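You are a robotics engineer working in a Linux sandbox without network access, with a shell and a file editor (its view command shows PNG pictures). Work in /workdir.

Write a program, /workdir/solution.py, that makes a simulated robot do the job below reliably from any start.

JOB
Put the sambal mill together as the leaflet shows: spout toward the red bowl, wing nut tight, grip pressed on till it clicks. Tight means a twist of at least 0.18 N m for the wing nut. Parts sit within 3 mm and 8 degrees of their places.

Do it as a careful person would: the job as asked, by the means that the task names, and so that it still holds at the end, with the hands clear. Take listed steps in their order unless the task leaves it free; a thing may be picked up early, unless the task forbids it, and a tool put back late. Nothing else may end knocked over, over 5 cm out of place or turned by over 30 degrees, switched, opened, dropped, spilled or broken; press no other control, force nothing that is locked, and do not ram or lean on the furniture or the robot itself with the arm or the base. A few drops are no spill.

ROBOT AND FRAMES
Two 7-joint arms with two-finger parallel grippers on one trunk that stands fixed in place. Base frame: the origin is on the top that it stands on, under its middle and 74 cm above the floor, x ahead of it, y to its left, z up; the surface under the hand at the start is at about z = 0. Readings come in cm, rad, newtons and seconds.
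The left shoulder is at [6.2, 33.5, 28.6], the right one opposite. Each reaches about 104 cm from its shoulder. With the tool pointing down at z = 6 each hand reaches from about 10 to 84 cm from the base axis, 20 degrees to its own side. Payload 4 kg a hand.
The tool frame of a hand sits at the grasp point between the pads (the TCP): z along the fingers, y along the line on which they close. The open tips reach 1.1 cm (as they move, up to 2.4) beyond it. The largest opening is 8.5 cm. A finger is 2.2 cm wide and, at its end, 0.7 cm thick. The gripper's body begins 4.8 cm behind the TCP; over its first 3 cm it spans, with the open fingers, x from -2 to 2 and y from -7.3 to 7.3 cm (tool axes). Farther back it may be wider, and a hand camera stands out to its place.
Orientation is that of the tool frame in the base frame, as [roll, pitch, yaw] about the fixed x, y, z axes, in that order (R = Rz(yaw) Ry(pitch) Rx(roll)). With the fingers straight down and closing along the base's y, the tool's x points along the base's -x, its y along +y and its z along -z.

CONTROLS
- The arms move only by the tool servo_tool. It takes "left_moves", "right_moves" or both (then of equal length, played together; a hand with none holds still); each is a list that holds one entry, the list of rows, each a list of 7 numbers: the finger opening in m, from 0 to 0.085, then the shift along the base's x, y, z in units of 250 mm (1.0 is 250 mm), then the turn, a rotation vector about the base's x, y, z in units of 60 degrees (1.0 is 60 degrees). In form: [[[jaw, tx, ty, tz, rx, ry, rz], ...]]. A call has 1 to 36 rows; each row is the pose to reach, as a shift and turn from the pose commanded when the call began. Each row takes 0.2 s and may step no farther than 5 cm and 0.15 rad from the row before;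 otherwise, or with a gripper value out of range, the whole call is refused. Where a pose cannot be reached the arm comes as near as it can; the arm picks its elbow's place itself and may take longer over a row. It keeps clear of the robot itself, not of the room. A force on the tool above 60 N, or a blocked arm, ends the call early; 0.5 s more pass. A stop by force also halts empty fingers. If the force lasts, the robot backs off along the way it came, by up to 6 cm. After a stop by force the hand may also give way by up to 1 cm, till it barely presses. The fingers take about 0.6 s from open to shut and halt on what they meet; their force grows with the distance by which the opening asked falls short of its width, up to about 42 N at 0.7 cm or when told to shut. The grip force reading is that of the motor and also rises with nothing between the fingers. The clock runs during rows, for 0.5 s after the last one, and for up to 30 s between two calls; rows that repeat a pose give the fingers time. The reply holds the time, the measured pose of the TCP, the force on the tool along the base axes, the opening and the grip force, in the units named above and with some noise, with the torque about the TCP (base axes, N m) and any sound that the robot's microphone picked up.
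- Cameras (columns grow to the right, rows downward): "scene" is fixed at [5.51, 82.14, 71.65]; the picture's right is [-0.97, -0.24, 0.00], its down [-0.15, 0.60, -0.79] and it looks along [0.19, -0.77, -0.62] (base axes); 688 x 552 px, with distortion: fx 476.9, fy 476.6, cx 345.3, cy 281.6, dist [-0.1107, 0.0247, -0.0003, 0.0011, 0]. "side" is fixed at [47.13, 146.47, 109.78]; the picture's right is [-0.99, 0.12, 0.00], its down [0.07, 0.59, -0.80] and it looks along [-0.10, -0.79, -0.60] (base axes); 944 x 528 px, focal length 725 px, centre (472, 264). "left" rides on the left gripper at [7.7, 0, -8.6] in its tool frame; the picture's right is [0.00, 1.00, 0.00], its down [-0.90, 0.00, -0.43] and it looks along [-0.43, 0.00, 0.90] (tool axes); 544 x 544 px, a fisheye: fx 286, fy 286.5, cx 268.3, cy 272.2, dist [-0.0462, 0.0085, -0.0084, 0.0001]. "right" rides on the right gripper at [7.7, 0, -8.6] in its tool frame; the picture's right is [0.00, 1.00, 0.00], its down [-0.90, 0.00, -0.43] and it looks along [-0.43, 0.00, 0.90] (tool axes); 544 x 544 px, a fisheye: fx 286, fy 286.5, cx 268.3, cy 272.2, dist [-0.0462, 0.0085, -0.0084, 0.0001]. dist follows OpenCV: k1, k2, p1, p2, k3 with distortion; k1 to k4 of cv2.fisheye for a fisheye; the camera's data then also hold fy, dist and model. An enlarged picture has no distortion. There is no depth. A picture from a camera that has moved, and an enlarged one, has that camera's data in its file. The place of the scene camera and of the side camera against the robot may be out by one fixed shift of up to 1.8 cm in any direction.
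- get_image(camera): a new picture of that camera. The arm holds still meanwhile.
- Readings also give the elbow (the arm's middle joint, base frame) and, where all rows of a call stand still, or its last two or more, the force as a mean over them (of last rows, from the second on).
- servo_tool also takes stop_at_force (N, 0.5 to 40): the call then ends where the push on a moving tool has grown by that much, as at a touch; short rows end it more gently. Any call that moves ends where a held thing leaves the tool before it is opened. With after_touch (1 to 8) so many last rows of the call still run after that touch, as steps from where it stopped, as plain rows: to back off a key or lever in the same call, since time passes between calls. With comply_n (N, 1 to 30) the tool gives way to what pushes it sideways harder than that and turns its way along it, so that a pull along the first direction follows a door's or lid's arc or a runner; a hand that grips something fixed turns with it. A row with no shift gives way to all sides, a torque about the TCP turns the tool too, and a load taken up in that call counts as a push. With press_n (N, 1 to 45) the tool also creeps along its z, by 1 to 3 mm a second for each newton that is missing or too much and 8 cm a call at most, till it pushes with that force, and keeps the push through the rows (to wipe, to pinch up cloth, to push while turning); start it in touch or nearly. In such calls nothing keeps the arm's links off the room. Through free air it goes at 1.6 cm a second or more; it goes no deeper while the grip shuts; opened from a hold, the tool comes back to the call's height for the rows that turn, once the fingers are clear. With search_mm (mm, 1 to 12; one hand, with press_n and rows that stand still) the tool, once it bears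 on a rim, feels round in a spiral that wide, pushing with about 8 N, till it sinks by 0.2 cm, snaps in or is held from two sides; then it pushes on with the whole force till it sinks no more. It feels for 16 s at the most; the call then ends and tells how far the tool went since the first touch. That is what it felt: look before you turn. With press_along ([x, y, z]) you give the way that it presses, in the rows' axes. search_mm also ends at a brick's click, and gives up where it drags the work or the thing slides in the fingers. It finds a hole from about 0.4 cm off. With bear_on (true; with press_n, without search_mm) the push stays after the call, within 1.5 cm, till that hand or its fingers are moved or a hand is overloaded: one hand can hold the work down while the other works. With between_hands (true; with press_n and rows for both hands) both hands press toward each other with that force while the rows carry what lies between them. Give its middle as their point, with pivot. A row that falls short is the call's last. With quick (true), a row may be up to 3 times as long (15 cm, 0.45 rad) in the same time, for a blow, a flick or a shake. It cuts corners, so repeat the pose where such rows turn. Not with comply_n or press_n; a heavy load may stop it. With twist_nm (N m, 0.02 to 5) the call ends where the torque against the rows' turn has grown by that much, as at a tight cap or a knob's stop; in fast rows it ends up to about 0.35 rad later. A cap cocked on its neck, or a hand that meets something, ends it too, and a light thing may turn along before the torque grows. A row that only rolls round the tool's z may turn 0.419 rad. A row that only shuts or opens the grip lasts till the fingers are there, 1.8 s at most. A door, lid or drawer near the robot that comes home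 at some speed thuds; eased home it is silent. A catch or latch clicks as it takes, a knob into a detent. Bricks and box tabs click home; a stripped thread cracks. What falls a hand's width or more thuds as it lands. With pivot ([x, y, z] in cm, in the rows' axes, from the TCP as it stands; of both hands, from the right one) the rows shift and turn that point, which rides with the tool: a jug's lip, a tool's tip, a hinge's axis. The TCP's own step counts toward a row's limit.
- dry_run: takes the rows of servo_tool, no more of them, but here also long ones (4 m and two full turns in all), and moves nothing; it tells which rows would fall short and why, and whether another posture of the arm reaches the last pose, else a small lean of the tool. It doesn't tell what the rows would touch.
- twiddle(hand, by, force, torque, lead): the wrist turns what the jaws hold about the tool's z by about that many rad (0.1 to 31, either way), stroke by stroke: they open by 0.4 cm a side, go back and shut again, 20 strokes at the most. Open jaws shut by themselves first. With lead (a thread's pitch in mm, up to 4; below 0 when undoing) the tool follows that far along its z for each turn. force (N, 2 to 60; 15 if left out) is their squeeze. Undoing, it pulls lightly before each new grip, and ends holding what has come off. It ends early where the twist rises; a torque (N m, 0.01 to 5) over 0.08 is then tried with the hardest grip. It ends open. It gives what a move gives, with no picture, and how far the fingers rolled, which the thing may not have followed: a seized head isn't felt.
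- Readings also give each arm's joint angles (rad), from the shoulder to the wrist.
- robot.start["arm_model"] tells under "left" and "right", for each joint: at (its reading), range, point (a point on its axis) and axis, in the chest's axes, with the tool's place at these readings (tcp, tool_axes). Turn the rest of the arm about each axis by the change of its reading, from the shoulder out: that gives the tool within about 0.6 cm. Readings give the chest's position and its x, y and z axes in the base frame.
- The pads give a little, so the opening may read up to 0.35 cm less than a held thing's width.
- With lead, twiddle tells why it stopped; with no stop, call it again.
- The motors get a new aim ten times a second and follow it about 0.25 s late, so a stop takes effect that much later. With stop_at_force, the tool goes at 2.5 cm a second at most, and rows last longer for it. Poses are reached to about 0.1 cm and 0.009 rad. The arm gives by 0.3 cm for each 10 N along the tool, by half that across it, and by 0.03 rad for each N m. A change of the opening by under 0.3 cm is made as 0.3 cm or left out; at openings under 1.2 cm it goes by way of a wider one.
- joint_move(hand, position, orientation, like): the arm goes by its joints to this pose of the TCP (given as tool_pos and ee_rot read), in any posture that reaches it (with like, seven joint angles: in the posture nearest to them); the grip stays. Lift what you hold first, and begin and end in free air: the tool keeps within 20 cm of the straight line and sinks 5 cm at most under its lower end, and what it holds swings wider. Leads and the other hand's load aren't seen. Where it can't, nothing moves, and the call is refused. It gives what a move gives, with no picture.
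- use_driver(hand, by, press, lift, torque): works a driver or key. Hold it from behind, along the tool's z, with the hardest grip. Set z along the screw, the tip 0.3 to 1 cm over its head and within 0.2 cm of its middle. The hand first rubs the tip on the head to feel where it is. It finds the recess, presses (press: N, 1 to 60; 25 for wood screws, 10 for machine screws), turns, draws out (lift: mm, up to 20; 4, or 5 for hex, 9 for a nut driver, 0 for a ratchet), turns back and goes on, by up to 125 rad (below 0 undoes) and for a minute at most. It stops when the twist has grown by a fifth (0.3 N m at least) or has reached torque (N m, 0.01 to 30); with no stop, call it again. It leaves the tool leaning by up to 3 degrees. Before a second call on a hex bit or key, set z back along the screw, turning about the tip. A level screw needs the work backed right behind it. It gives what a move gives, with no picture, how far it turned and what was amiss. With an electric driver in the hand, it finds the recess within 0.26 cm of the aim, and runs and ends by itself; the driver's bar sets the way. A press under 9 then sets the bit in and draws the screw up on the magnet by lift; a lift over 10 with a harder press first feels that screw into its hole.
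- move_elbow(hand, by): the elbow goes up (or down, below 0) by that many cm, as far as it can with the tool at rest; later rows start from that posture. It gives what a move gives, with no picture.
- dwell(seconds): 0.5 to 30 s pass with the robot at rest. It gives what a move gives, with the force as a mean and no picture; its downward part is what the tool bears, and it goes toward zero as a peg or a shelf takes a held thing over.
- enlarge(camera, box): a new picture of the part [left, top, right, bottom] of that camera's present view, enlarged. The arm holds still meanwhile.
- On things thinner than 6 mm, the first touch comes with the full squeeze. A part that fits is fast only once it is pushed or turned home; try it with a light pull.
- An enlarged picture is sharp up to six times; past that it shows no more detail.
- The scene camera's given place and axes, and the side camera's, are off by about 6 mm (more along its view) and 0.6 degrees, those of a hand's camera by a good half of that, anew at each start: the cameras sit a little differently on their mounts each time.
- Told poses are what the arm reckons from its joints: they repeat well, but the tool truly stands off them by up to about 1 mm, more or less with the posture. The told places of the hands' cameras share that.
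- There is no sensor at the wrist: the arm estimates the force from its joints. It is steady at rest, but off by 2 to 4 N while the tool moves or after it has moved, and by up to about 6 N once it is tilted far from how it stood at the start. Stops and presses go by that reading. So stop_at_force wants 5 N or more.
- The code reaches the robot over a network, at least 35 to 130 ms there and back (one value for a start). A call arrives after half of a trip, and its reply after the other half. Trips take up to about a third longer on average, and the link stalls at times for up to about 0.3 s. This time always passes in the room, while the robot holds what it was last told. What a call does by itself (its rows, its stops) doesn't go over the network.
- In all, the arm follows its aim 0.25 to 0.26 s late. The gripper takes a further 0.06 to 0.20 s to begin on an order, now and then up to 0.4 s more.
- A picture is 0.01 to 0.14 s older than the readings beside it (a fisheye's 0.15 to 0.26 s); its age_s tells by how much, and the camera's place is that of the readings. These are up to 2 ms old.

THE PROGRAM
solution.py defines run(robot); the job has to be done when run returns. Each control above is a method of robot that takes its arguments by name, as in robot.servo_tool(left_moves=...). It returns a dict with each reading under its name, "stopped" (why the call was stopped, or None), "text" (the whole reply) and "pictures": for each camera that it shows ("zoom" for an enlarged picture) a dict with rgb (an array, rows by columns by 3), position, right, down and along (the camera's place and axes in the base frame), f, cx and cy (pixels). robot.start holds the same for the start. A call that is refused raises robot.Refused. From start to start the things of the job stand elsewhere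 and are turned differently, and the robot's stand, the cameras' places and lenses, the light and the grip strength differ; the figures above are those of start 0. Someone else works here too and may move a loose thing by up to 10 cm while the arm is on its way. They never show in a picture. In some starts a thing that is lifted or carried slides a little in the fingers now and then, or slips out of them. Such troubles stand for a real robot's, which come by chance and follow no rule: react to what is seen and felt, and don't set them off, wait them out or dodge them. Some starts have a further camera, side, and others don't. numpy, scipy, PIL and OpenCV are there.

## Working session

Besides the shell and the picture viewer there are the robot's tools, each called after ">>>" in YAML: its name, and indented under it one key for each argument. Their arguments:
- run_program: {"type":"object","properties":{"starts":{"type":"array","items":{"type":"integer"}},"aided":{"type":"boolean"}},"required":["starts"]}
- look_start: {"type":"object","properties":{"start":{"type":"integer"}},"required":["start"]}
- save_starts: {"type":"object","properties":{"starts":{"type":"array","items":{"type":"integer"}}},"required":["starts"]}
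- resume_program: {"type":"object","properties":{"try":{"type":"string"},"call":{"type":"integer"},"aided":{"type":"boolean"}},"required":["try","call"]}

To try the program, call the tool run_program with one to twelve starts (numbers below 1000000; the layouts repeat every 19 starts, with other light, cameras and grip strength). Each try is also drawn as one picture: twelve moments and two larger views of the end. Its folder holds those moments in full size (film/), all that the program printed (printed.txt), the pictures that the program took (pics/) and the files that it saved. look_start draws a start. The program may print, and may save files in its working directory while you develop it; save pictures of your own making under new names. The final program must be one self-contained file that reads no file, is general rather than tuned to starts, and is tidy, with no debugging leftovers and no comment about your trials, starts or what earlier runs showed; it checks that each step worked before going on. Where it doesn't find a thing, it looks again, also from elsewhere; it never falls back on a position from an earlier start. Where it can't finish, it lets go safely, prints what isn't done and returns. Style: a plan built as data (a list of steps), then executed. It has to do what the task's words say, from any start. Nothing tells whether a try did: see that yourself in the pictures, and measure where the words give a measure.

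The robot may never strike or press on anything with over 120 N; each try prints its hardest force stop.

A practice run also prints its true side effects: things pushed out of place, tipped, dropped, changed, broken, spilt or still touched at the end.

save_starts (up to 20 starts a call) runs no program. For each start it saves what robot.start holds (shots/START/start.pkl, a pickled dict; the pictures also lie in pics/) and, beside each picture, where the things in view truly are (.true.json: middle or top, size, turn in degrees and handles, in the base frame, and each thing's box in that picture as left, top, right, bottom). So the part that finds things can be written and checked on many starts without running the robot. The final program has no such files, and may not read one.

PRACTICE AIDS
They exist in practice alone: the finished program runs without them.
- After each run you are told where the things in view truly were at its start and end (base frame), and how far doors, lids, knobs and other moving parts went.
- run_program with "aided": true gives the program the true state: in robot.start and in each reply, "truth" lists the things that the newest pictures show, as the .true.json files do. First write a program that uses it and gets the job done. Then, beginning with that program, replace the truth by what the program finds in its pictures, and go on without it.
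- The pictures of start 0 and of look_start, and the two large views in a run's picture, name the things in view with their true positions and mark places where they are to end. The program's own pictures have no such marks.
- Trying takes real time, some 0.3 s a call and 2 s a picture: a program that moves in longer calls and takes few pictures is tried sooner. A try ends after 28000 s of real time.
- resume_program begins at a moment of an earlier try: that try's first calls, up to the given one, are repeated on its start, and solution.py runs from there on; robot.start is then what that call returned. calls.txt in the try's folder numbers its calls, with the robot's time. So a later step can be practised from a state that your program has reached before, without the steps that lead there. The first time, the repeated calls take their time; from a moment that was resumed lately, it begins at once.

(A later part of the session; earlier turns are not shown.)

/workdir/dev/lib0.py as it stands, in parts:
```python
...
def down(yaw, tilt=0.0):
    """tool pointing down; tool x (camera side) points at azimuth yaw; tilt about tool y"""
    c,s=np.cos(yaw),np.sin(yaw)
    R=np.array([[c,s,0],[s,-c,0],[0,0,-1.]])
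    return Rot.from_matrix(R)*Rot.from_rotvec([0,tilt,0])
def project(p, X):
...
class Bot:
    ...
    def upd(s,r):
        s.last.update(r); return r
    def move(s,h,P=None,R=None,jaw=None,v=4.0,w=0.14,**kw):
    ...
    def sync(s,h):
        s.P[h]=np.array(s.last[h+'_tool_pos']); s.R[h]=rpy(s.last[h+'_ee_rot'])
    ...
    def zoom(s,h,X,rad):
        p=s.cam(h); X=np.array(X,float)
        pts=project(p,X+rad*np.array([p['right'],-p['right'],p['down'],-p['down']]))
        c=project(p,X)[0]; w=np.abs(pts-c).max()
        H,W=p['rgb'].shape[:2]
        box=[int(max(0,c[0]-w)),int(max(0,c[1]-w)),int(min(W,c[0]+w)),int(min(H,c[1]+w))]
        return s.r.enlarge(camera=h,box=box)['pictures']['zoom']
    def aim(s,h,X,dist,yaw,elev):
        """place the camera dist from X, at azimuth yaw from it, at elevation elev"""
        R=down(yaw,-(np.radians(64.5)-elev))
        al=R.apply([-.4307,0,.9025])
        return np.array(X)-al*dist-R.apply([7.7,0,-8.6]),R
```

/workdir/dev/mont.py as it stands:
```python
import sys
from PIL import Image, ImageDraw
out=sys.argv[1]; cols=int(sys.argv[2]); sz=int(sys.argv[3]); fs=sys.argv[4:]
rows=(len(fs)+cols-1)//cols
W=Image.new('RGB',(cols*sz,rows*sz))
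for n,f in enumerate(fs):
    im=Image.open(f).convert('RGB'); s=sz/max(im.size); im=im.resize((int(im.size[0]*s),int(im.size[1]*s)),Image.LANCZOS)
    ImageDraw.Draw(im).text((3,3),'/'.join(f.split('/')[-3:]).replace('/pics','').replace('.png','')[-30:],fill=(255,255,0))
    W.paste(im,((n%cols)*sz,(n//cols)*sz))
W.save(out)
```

```bash
cd /workdir; python3 - <<'EOF'
import pickle
from PIL import Image
v=pickle.load(open('runs/004_start1/views.pkl','rb'))
import os
os.makedirs('pics/v',exist_ok=True)
for k,p in v.items(): Image.fromarray(p['rgb']).save('pics/v/'+k.replace(' ','_')+'.png')
EOF
cd pics/v; python3 ../../dev/mont.py ../a.png 4 480 spouted* lower* wing* crank_g* base*;  python3 ../../dev/mont.py ../b.png 4 480 hopper* upper* nylon* brass* crank_[ts]*; cd ../..; grep -v "_force\|moment\|width\|chest" runs/004_start1/printed.txt | head -60
```

```text
spouted pan_top [41.6 44.5 14.1]
short left [ 0.05527963 -0.03        6.29936894] clock: 13.5
left_tool_pos: [30.64, 44.47, 18.29]
left_ee_rot: [3.14, 0.428, 3.141]
left_joint angles: [-0.834, -0.091, -0.052, 2.531, -0.686, 0.485, -1.78]
left_elbow: [2.99, 30.51, 70.51]
left hand out of reach, approached as far as the arm can: row 4 (row 4: joint 4 at its end (1 is at the shoulder); short by 3.1 cm and 0.0 rad)
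right_tool_pos: [29.95, -24.94, 39.96]
right_ee_rot: [3.141, 0.002, 3.142]
right_joint angles: [0.4, -0.15, 0.065, 1.698, 0.01, 1.592, 2.805]
right_elbow: [0.49, -35.91, 70.2]
left joints allow a turn about the tool's z of: [4.887, -1.222]
spouted pan_side [30.6 44.5 12. ]
short left [-0.01472037 -0.06        6.32      ] clock: 16.2
left_tool_pos: [30.57, 44.44, 34.32]
left_ee_rot: [3.135, 0.428, 3.141]
left_joint angles: [-0.918, -0.356, -0.087, 2.101, -0.375, 1.121, -2.194]
left_elbow: [-3.39, 21.6, 68.0]
right_tool_pos: [29.96, -24.93, 39.95]
right_ee_rot: [3.141, 0.0, 3.142]
right_joint angles: [0.4, -0.148, 0.065, 1.698, 0.01, 1.592, 2.805]
right_elbow: [0.49, -35.91, 70.2]
left joints allow a turn about the tool's z of: [6.283, -1.92]
short left [0.03746195 0.04       6.35      ] clock: 18.2
left_tool_pos: [24.78, 46.34, 34.35]
left_ee_rot: [3.14, -0.442, -3.136]
left_joint angles: [-0.806, 0.127, -0.461, 1.717, 0.199, 1.73, -2.82]
left_elbow: [9.1, 37.1, 70.4]
right_tool_pos: [29.95, -24.94, 39.96]
right_ee_rot: [3.141, 0.002, 3.142]
right_joint angles: [0.4, -0.15, 0.065, 1.698, 0.01, 1.592, 2.805]
right_elbow: [0.49, -35.91, 70.2]
left joints allow a turn about the tool's z of: [6.283, -0.175]
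short left [-0.02253805  0.01        6.22706453] clock: 19.6
left_tool_pos: [24.72, 46.31, 20.65]
left_ee_rot: [-3.141, -0.447, -3.138]
left_joint angles: [-0.775, 0.305, -0.469, 2.009, 0.269, 1.307, -2.981]
left_elbow: [14.41, 42.09, 68.81]
right_tool_pos: [29.95, -24.94, 39.96]
right_ee_rot: [3.141, 0.002, 3.142]
right_joint angles: [0.4, -0.15, 0.065, 1.698, 0.01, 1.592, 2.806]
right_elbow: [0.39, -35.9, 70.2]
left joints allow a turn about the tool's z of: [6.283, -0.175]
lower burr_top [24.7 46.3 14.4]
short left [0.02746195 0.         6.32      ] clock: 22.1
left_tool_pos: [24.77, 46.3, 34.32]
left_ee_rot: [3.14, -0.436, -3.136]
left_joint angles: [-0.785, 0.12, -0.435, 1.719, 0.195, 1.726, -2.813]
left_elbow: [9.0, 36.79, 70.38]
right_tool_pos: [29.96, -24.93, 39.95]
right_ee_rot: [3.141, 0.0, 3.142]
right_joint angles: [0.4, -0.148, 0.065, 1.698, 0.01, 1.592, 2.805]
right_elbow: [0.48, -35.89, 70.22]
left joints allow a turn about the tool's z of: [6.283, -0.175]
short left [ 0.07527963 -0.04        6.27      ] clock: 24.2
left_tool_pos: [13.76, 46.26, 34.27]
left_ee_rot: [3.136, 0.431, 3.138]
left_joint angles: [-1.042, -0.522, 0.435, 2.147, -0.216, 1.412, -1.681]
left_elbow: [-5.02, 15.39, 65.19]
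right_tool_pos: [29.96, -24.93, 39.95]
```

View /workdir/pics/a.png

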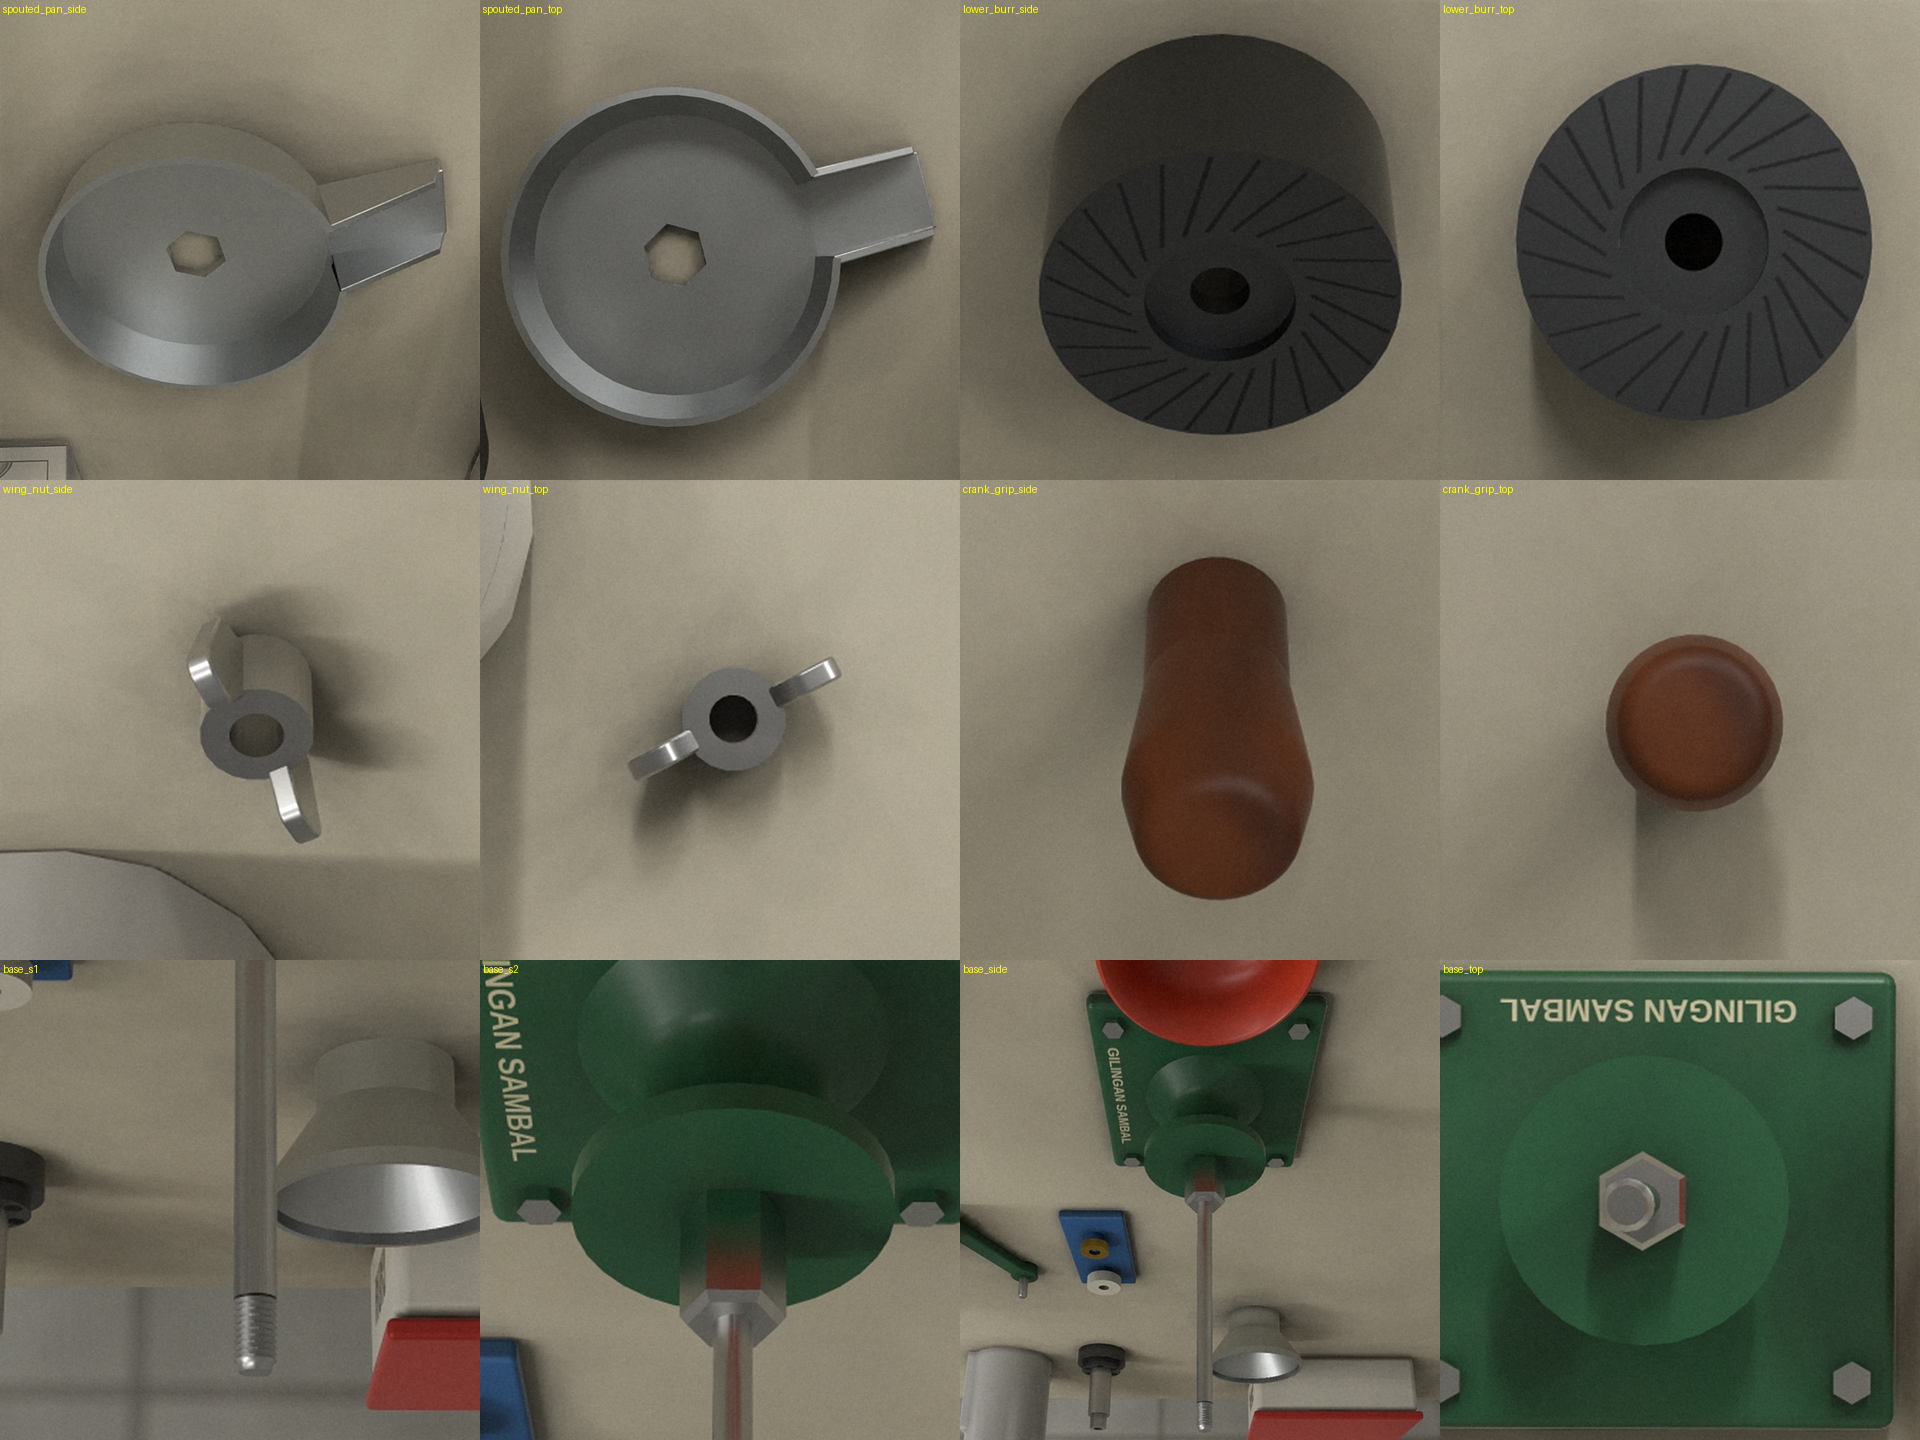

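View /workdir/pics/b.png

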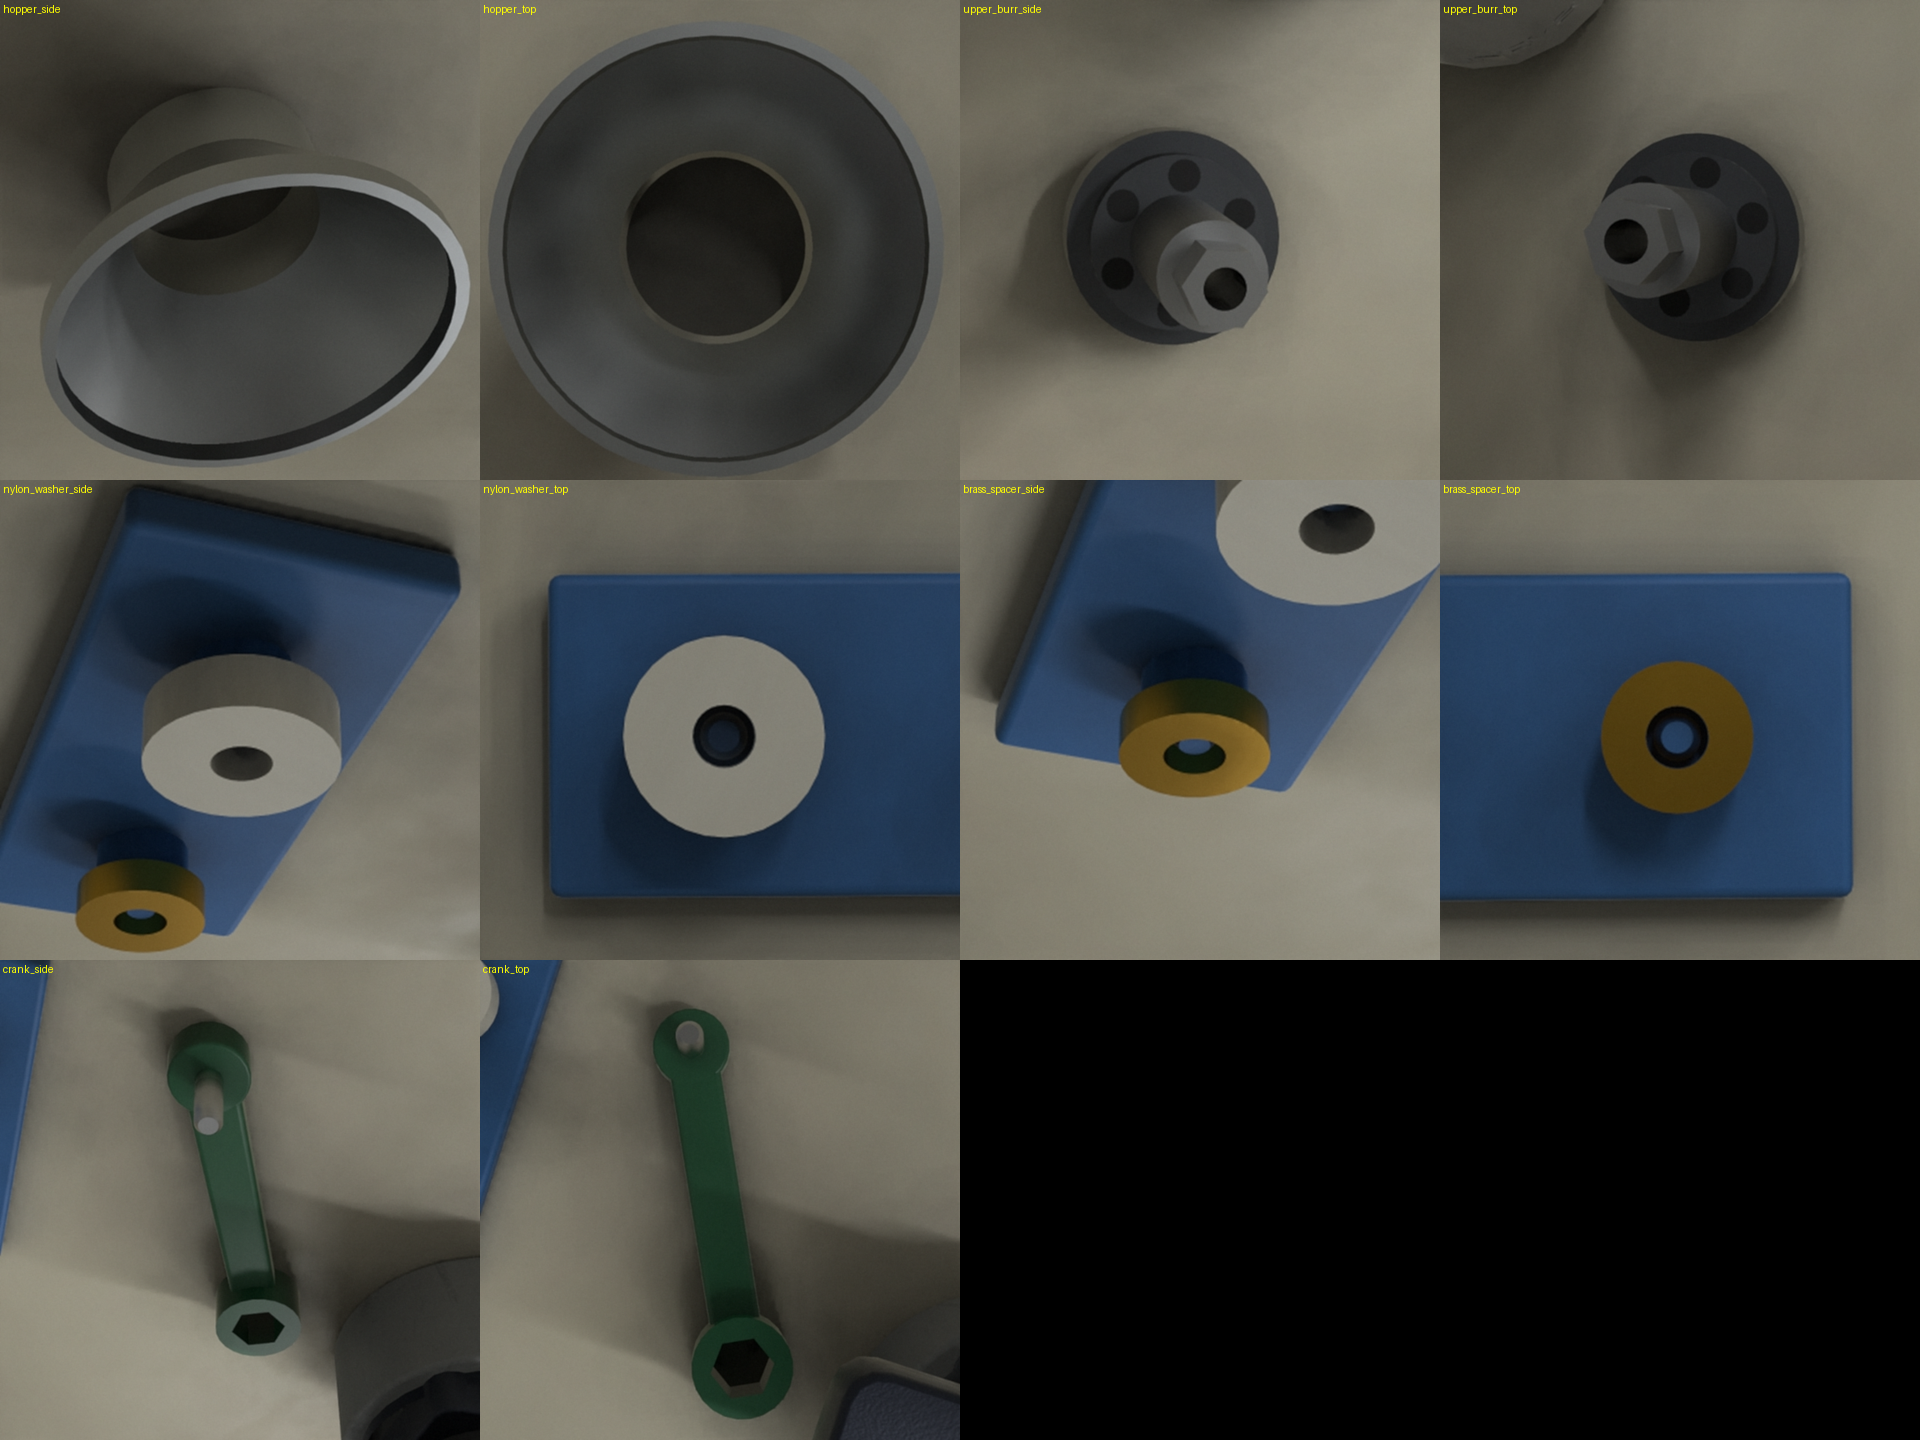

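View /workdir/runs/004_start1/film.png

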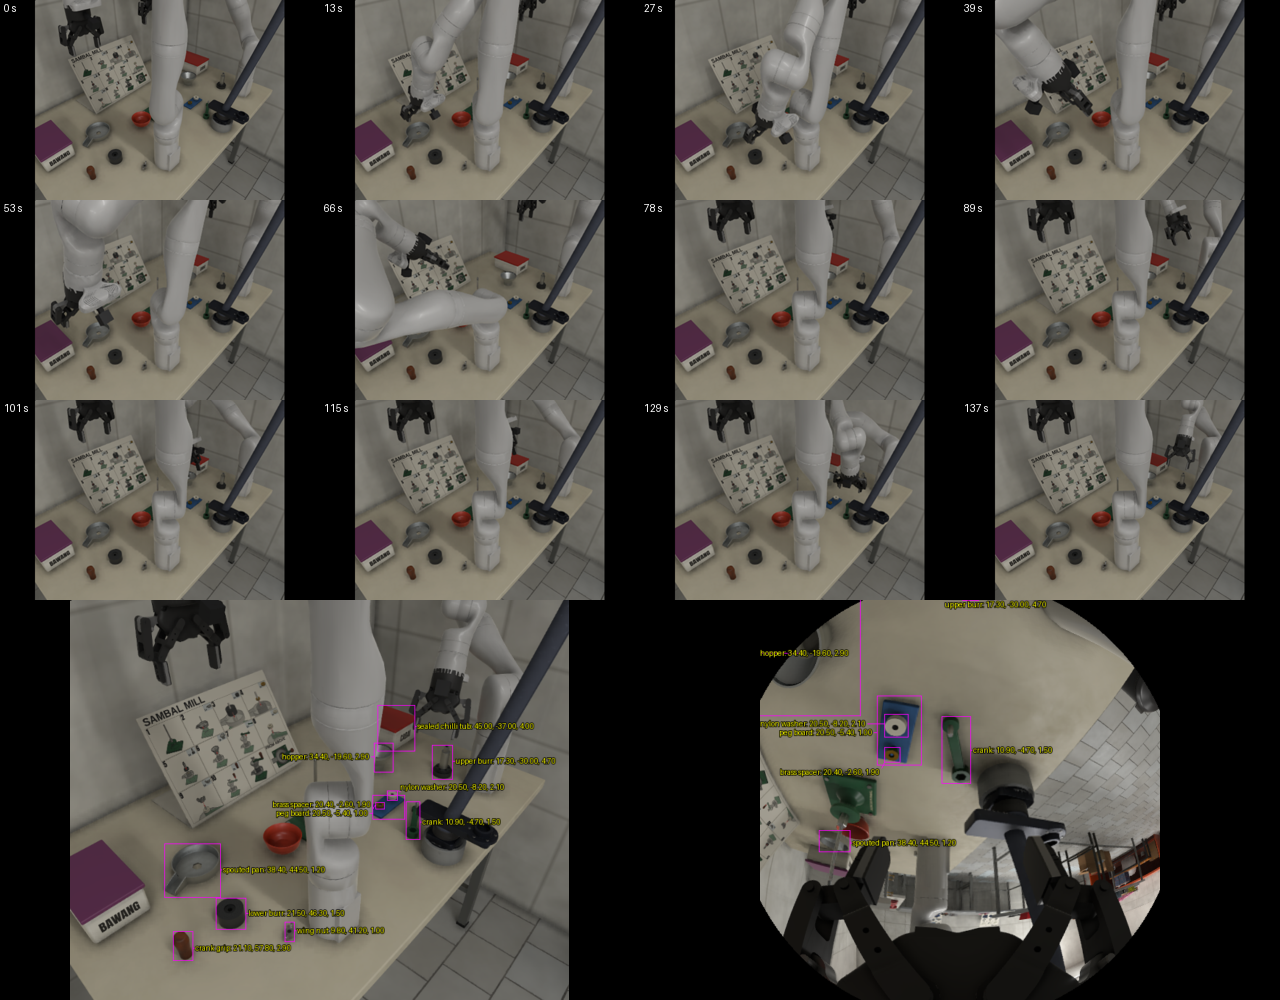

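```bash
cd /workdir; cat > dev/meas.py <<'EOF'
import pickle, numpy as np
v=pickle.load(open('runs/004_start1/views.pkl','rb'))
S=544/480
def ray(p,u,w):
    d=p['right']*(u*S-p['cx'])/p['f']+p['down']*(w*S-p['cy'])/p['f']+p['along']; return d/np.linalg.norm(d)
def onz(n,u,w,z):
    p=v[n]; d=ray(p,u,w); return p['position']+d*(z-p['position'][2])/d[2]
def onv(n,u,w,xy):
    p=v[n]; d=ray(p,u,w); h=np.array([*(np.array(xy)-p['position'][:2]),0]); h/=np.linalg.norm(h)
    return p['position']+d*((np.array([*xy,0])-p['position'])@h)/(d@h)
def dist(n,a,b,z): return np.linalg.norm(onz(n,*a,z)-onz(n,*b,z)).round(2)
np.set_printoptions(precision=2,suppress=True)
A=(29,14)
print('tip',onv('base_s1',255,1368-960,A),'thread start',onv('base_s1',255,1305-960,A), 'w',onv('base_s1',235,100,A),onv('base_s1',277,100,A))
print('hex top',onv('base_s2',734-480,1322-960,A),'flange',onv('base_s2',572-480,1208-960,A),onv('base_s2',895-480,1208-960,A))
print('hex AF',onv('base_s2',680-480,1300-960,A),onv('base_s2',787-480,1300-960,A))
for z in (5,5.5,6): print(z,'flange',dist('base_top',(60,240),(349,240),z), onz('base_top',204,240,z))
print('hexAF',dist('base_top',(159,240),(246,240),8))
print('bolts',onz('base_top',413,58,1.2),onz('base_top',412,423,1.2),onz('base_top',455,30,0.9),onz('base_top',300,12,0.9),onz('base_top',300,467,0.9))
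n='spouted pan_top'
print('pan',dist(n,(22,256),(358,256),2.4),dist(n,(30,256),(352,256),2.4),'hex',dist(n,(164,248),(227,260),.3),onz(n,192,256,2.4),'spout',onz(n,432,147,1.2),onz(n,456,233,1.2),onz(n,334,174,2.4),onz(n,359,263,2.4))
n='lower burr_top'
print('lb',dist(n,(77,242),(432,242),3),dist(n,(180,242),(329,242),3),dist(n,(224,242),(283,242),2.6))
n='wing nut_top'
print('nut',dist(n,(202,239),(305,239),1.5),dist(n,(229,239),(278,239),1.5),dist(n,(150,292),(359,185),2))
n='hopper_top'
print('hop',dist(n,(8,248),(464,248),5.8),dist(n,(23,248),(449,248),5.8),dist(n,(146,248),(326,248),0.),dist(n,(146,248),(332,248),2.))
n='crank_top'
print('crank',onz(n,262,408,1.4),onz(n,211,85,1.2),dist(n,(212,408),(313,408),1.4),dist(n,(173,85),(249,85),1.2),dist(n,(209,240),(259,234),1.0),dist(n,(234,412),(293,403),1.4))
n='nylon washer_top'
print('washer',dist(n,(143,256),(345,256),2.5),dist(n,(212,256),(276,256),2.5))
n='brass spacer_top'
print('spacer',dist(n,(161,257),(314,257),2.2),dist(n,(206,257),(269,257),2.2))
n='upper burr_top'
print('ub',dist(n,(164,241),(209,241),9.4),dist(n,(205,182),(205,298),8.2),dist(n,(257,133),(257,341),1.5))
for k in v: print(k,v[k]['position'],v[k]['f'])
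EOF
python3 dev/meas.py
```

```text
tip [29.29 14.   21.  ] thread start [29.29 14.   19.82] w [28.91 14.   14.95] [29.71 14.   14.95]
hex top [29.33 14.    8.46] flange [25.96 14.01  5.7 ] [32.67 13.99  5.67]
hex AF [28.23 14.    7.94] [30.41 14.    7.93]
5 flange 6.96 [28.89 13.12  5.  ]
5.5 flange 6.88 [28.89 13.13  5.5 ]
6 flange 6.8 [28.89 13.14  6.  ]
hexAF 1.95
bolts [24.11 18.53  1.2 ] [33.68 18.5   1.2 ] [23.34 19.67  0.9 ] [22.86 15.58  0.9 ] [34.86 15.57  0.9 ]
pan 11.15 10.69 hex 2.32 [38.95 42.86  2.4 ] spout [35.16 51.15  1.2 ] [38.17 51.99  1.2 ] [36.22 47.57  2.4 ] [39.18 48.4   2.4 ]
lb 5.69 2.39 0.96
nut 1.82 0.86 4.08
hop 9.52 8.9 4.7 4.52
crank [ 8.75 -0.07  1.4 ] [13.28 -8.92  1.2 ] 3.06 2.32 1.55 1.81
washer 2.89 0.91
spacer 2.19 0.9
ub 0.94 2.44 5.56
spouted pan_top [38.4  44.5  25.16] 777.4
spouted pan_side [20.13 44.45 22.91] 851.2
lower burr_top [21.51 46.28 31.72] 2029.3
lower burr_side [ 3.22 46.33 25.15] 2029.3
wing nut_top [ 9.91 41.2  33.09] 2029.3
wing nut_side [ 9.83 59.54 24.52] 2029.3
crank grip_top [21.17 57.79 35.01] 2029.3
crank grip_side [ 2.79 57.77 26.47] 2029.3
base_top [29.01 13.98 48.13] 2029.3
base_side [29.08 45.   29.35] 762.4
base_s1 [29.08 45.   29.35] 2029.3
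base_s2 [29.08 45.   29.35] 2029.3
hopper_top [ 34.46 -19.68  28.92] 1254.5
hopper_side [ 37.53 -37.36  20.73] 1198.1
upper burr_top [ 19.15 -24.72  31.88] 1294.1
upper burr_side [ 15.89 -36.97  38.98] 1647.4
nylon washer_top [20.58 -8.29 28.08] 2029.3
nylon washer_side [ 27.22 -28.48  16.98] 2029.3
brass spacer_top [20.48 -2.72 27.87] 2029.3
brass spacer_side [ 27.09 -22.87  16.78] 2029.3
crank_top [11.06 -4.69 27.46] 975.0
crank_side [ 17.65 -25.    24.93] 1099.3
```

```bash
cd /workdir; cat > dev/lib1.py <<'EOF'
class Arm:
    def __init__(s, start, h):
        m=start['arm_model'][h]; C=np.array(start['chest axes']).T; c=np.array(start['chest position'])
        s.at=np.array(m['at']); s.rng=np.array(m['range'])
        s.pt=np.array(m['point'])@C.T+c; ax=np.array(m['axis'])@C.T; s.ax=ax/np.linalg.norm(ax,axis=1)[:,None]
        s.tcp=C@np.array(m['tcp'])+c; s.R0=Rot.from_matrix(C@np.array(m['tool_axes']).T).as_matrix()
    def fk(s,q):
        R=np.eye(3); t=np.zeros(3); pts=[];axs=[]
        for i in range(7):
            pts.append(R@s.pt[i]+t); axs.append(R@s.ax[i])
            Q=Rot.from_rotvec(s.ax[i]*(q[i]-s.at[i])).as_matrix()
            t=R@(s.pt[i]-Q@s.pt[i])+t; R=R@Q
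        return R@s.tcp+t,R@s.R0,np.array(pts),np.array(axs)
EOF
python3 - <<'EOF'
exec(open('/workdir/dev/lib0.py').read()); exec(open('/workdir/dev/lib1.py').read())
np.set_printoptions(precision=2,suppress=True,linewidth=150)
for i in (0,1,14):
  st=pickle.load(open(f'/workdir/shots/{i}/start.pkl','rb'))
  for h in('left','right'):
    a=Arm(st,h); P,R,pts,axs=a.fk(np.zeros(7))
    print(i,h,a.at,P,R.ravel()); print(pts.ravel()); print(axs.ravel())
EOF
cat > dev/p3.py <<'EOF'
def run(robot):
    b=Bot(robot); out={}
    def jm(h,P,R,like=None):
        t=b.last['clock']
        try:
            kw={} if like is None else dict(like=like)
            r=b.upd(robot.joint_move(hand=h,position=[float(x) for x in P],orientation=[float(x) for x in R.as_euler('xyz')],**kw)); b.sync(h)
            print('jm',h,np.round(P,1),r[h+'_tool_pos'],r[h+'_joint angles'],r[h+'_elbow'],r['clock']-t,r['stopped'],[l for l in r['text'].split('\n') if not l.startswith(('left_','right_','chest','clock'))])
        except robot.Refused as e: print('refused',P,e)
    jm('right',[35,-12,30],down(0.0))
    P,R=b.aim('left',[35,-12,40],45,np.pi/2,np.radians(15))
    jm('left',P,R)
    robot.dwell(seconds=0.5)
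    out['side']=b.zoom('left',[36,-12,42],15)
    out['side2']=b.zoom('left',[38,-12,35],8)
    b.move('right',R=down(np.pi/2)); robot.dwell(seconds=0.5)
    out['front']=b.zoom('left',[36,-12,42],15)
    b.move('right',R=down(-np.pi/2),jaw=0.025); b.upd(robot.dwell(seconds=0.5))
    out['back']=b.zoom('left',[36,-12,35],9)
    out['own']=robot.get_image(camera='right')['pictures']['right']
    print(b.last['right_tool_pos'],b.last['right_width'])
    jm('left',[30,30,35],down(0.))
    jm('left',[62,5,15],down(0.))
    jm('left',[30,30,35],down(0.))
    pickle.dump(out,open('views.pkl','wb'))
EOF
sed -i 's/print(.short.,h,e,r\[.text.\])/print("short",h,e)/' dev/lib0.py
sed -i 's/    jm(.left.,\[62,5,15\],down(0.))/    jm("left",[30,10,35],down(2.5))/' dev/p3.py
cat dev/lib0.py dev/lib1.py dev/p3.py > solution.py
```

```text
0 left [ 0.29  0.09 -0.33  1.4   0.03  1.65  2.53] [  6.    32.88 133.04] [-1. -0. -0.  0. -1.  0. -0.  0.  1.]
[  6.    33.    15.74   6.    33.54  28.57   6.    34.17  49.61   6.    33.54  70.65   6.01  32.9   91.49   6.01  32.88 102.09   6.01  32.87 118.83]
[ 0.  0. -1.  0.  1.  0. -0. -0.  1.  0.  1. -0. -0.  0.  1.  0.  1. -0. -0.  0.  1.]
0 right [ 0.51  0.08 -0.07  1.36  0.01  1.7   2.56] [  5.98 -32.88 133.04] [-1. -0.  0.  0. -1. -0.  0. -0.  1.]
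[  5.98 -33.    15.74   5.97 -33.54  28.57   5.97 -34.18  49.61   5.98 -33.54  70.65   5.97 -32.9   91.49   5.98 -32.89 102.09   5.98 -32.87 118.83]
[ 0.  0.  1.  0.  1.  0.  0. -0. -1.  0.  1. -0.  0. -0. -1.  0.  1.  0. -0.  0. -1.]
1 left [-0.35 -0.04 -0.03  1.5  -0.    1.67 -2.82] [  6.01  32.85 133.03] [-1. -0.  0.  0. -1. -0.  0. -0.  1.]
[  6.    32.99  15.74   6.01  33.53  28.57   6.01  34.16  49.61   6.01  33.52  70.65   6.01  32.88  91.49   6.    32.87 102.08   6.    32.85 118.83]
[ 0.  0. -1.  0.  1.  0.  0. -0.  1.  0.  1.  0.  0. -0.  1.  0.  1.  0.  0. -0.  1.]
1 right [ 0.67  0.51 -0.02  0.87  0.01  1.76  2.46] [  5.98 -32.88 133.04] [-1. -0.  0.  0. -1. -0.  0. -0.  1.]
[  5.98 -33.01  15.74   5.98 -33.55  28.57   5.97 -34.19  49.61   5.98 -33.55  70.65   5.98 -32.91  91.49   5.98 -32.9  102.09   5.98 -32.88 118.84]
[ 0.  0.  1.  0.  1.  0. -0.  0. -1.  0.  1.  0. -0.  0. -1.  0.  1. -0. -0.  0. -1.]
14 left [ 0.27  0.06 -0.3   1.51  0.02  1.58  2.57] [  6.    32.87 133.05] [-1.  0. -0. -0. -1.  0. -0.  0.  1.]
[  6.    33.01  15.75   6.    33.55  28.58   6.    34.18  49.63   6.    33.55  70.66   5.99  32.91  91.51   6.    32.9  102.1    6.    32.87 118.84]
[ 0.  0. -1. -0.  1.  0. -0. -0.  1. -0.  1. -0. -0.  0.  1. -0.  1. -0. -0.  0.  1.]
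14 right [ 0.31  0.04 -0.24  1.41  0.01  1.7   2.6 ] [  5.99 -32.86 133.04] [-1.  0.  0. -0. -1.  0.  0.  0.  1.]
[  6.   -32.99  15.75   6.   -33.52  28.58   6.   -34.17  49.63   6.01 -33.53  70.66   6.01 -32.89  91.5    6.   -32.87 102.09   6.   -32.86 118.84]
[ 0.  0.  1.  0.  1.  0. -0. -0. -1.  0.  1.  0. -0.  0. -1. -0.  1. -0. -0. -0. -1.]
```

>>> run_program:
  starts: [0]
  aided: true

```text
start 0: the program ran to its end; ended at 52 s after 15 calls; force stops 0; side effects: none; picture: runs/005_start0/film.png
truly, at the start (base frame, cm): spouted pan middle [28.0, 28.4, 1.2], turned -167.0 degrees; lower burr middle [42.3, 17.4, 1.5], turned 106.0 degrees; brass spacer middle [18.4, -2.9, 1.9], turned -57.0 degrees; upper burr middle [34.2, -18.8, 4.7], turned 162.0 degrees; hopper middle [21.0, -29.3, 2.9], turned -156.0 degrees; crank middle [41.8, -24.9, 1.5], turned 89.0 degrees; nylon washer middle [21.5, -7.6, 2.1], turned -57.0 degrees; wing nut middle [17.8, 45.2, 1.0], turned -128.0 degrees; crank grip middle [16.9, 13.8, 2.9], turned 19.0 degrees; sambal bowl middle [29.0, 14.5, 2.1], turned 180.0 degrees; leaflet middle [59.7, 3.7, 13.3], turned -97.0 degrees
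truly, at the end (base frame, cm): spouted pan middle [28.0, 28.4, 1.2], turned -167.0 degrees; lower burr middle [42.3, 17.4, 1.5], turned 106.0 degrees; brass spacer middle [18.4, -2.9, 1.9], turned -57.0 degrees; upper burr middle [34.2, -18.8, 4.7], turned 162.0 degrees; hopper middle [21.0, -29.3, 2.9], turned -156.0 degrees; crank middle [41.8, -24.9, 1.5], turned 89.0 degrees; nylon washer middle [21.5, -7.6, 2.1], turned -57.0 degrees; wing nut middle [17.8, 45.2, 1.0], turned -128.0 degrees; crank grip middle [16.9, 13.8, 2.9], turned 19.0 degrees; peg board middle [19.9, -5.2, 1.0], turned -57.0 degrees; leaflet middle [59.7, 3.7, 13.3], turned -97.0 degrees; sambal bowl middle [29.0, 14.5, 2.1], turned 180.0 degrees; sealed shallot tub middle [45.0, 53.0, 4.0], turned -90.0 degrees; sealed chilli tub middle [45.0, -47.0, 4.0], turned -90.0 degrees
jm right [ 35 -12  30] [35.02, -12.01, 30.0] [-1.557, -0.738, -1.318, 1.707, -0.71, 1.637, 0.265] [4.59, -4.18, 59.28] 7.4 None []
jm left [35.  19.9 51.9] [35.03, 19.92, 51.88] [1.655, -0.656, 1.072, 1.567, -0.155, 1.422, -2.115] [8.99, 58.12, 62.3] 14.1 None []
[34.84, -11.97, 29.93] 2.48
jm left [30 30 35] [30.0, 29.94, 35.0] [1.527, -0.438, 0.904, 1.892, 0.339, 1.532, -0.688] [6.01, 50.4, 66.9] 5.0 None []
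jm left [30 10 35] [30.05, 10.01, 34.98] [-0.305, 0.609, -1.794, 1.642, 0.593, 1.637, 2.293] [28.11, 41.29, 63.4] 9.299999999999997 None []
jm left [30 30 35] [29.99, 30.02, 34.98] [-1.592, -0.56, -0.935, 1.848, -0.443, 1.642, 0.7] [5.68, 10.19, 64.01] 5.300000000000004 None []
```

```bash
cd /workdir; cat > dev/o1.py <<'EOF'
exec(open('/workdir/dev/lib0.py').read())
v=pickle.load(open('runs/005_start0/views.pkl','rb'))
ims=[]
for k,ax in (('side',0),('side2',0),('front',0),('back',0)):
    p=v[k]; im=cv2.resize(p['rgb'],None,fx=1.5,fy=1.5)
    im=np.clip((im/255.)**0.6*255,0,255).astype(np.uint8)
    for x in range(-14,16,2):
        for z in range(-4,32,2):
            u=project(p,[35+x,-12,30+z])[0]*1.5
            cv2.circle(im,(int(u[0]),int(u[1])),2,(255,0,0) if x%10==0 or z%10==0 else (0,255,255),-1)
    ims.append(im[::-1,::-1])
Image.fromarray(np.vstack([np.hstack(ims[:2]),np.hstack(ims[2:])])).save('pics/a.png')
EOF
python3 dev/o1.py
```

```text
(no output)
```

View /workdir/pics/a.png

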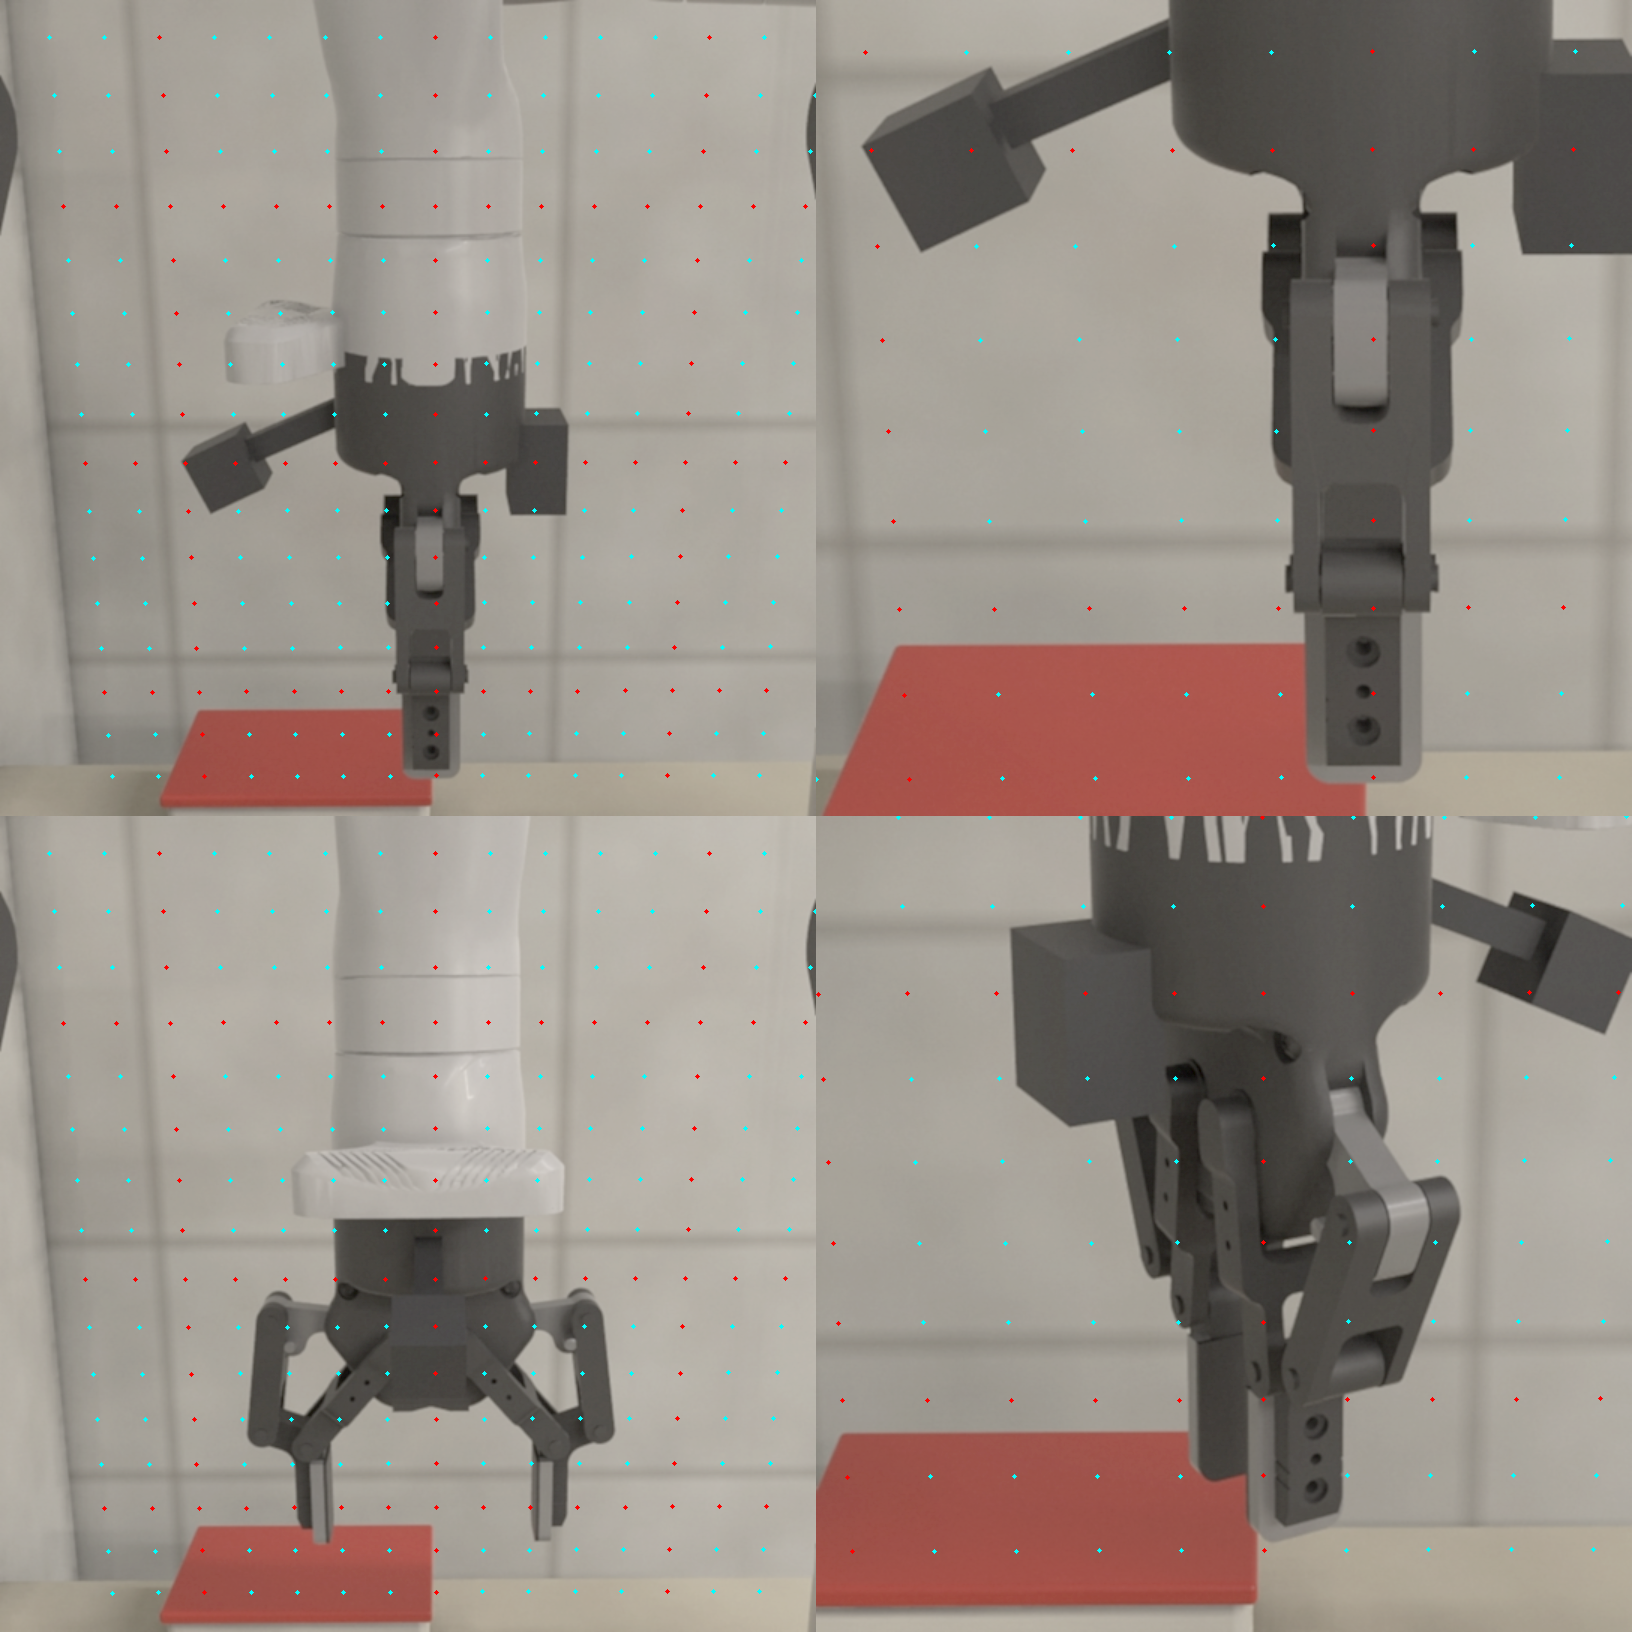

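```bash
cd /workdir; cat > dev/o2.py <<'EOF'
exec(open('/workdir/dev/lib0.py').read())
def top(p,z=0,x0=-30,x1=85,y0=-85,y1=100,s=4):
    xs=np.arange(x1,x0,-1/s); ys=np.arange(y1,y0,-1/s)
    X,Y=np.meshgrid(xs,ys,indexing='ij'); P=np.c_[X.ravel(),Y.ravel(),np.full(X.size,z)]
    u=project(p,P).astype(np.float32); d=P-p['position']; bad=(d@p['along'])/np.linalg.norm(d,axis=1)<(0.3 if p.get('model')=='fisheye' else 0.6); u[bad]=-10
    im=cv2.remap(p['rgb'],u[:,0].reshape(X.shape),u[:,1].reshape(X.shape),cv2.INTER_LINEAR)
    for x in range(-30,90,10):
        for y in range(-80,101,10):
            cv2.circle(im,(int((y1-y)*s),int((x1-x)*s)),3 if x%50==0 and y%50==0 else 1,(255,255,0),-1)
    return im
ims=[]
for i,cs in ((0,('left','right')),(14,('left','right')),(18,('side','right'))):
    st=pickle.load(open(f'shots/{i}/start.pkl','rb'))
    ims.append(np.hstack([top(st['pictures'][c]) for c in cs]))
Image.fromarray(np.vstack(ims)).save('pics/a.png')
EOF
python3 dev/o2.py
```

```text
(no output)
```

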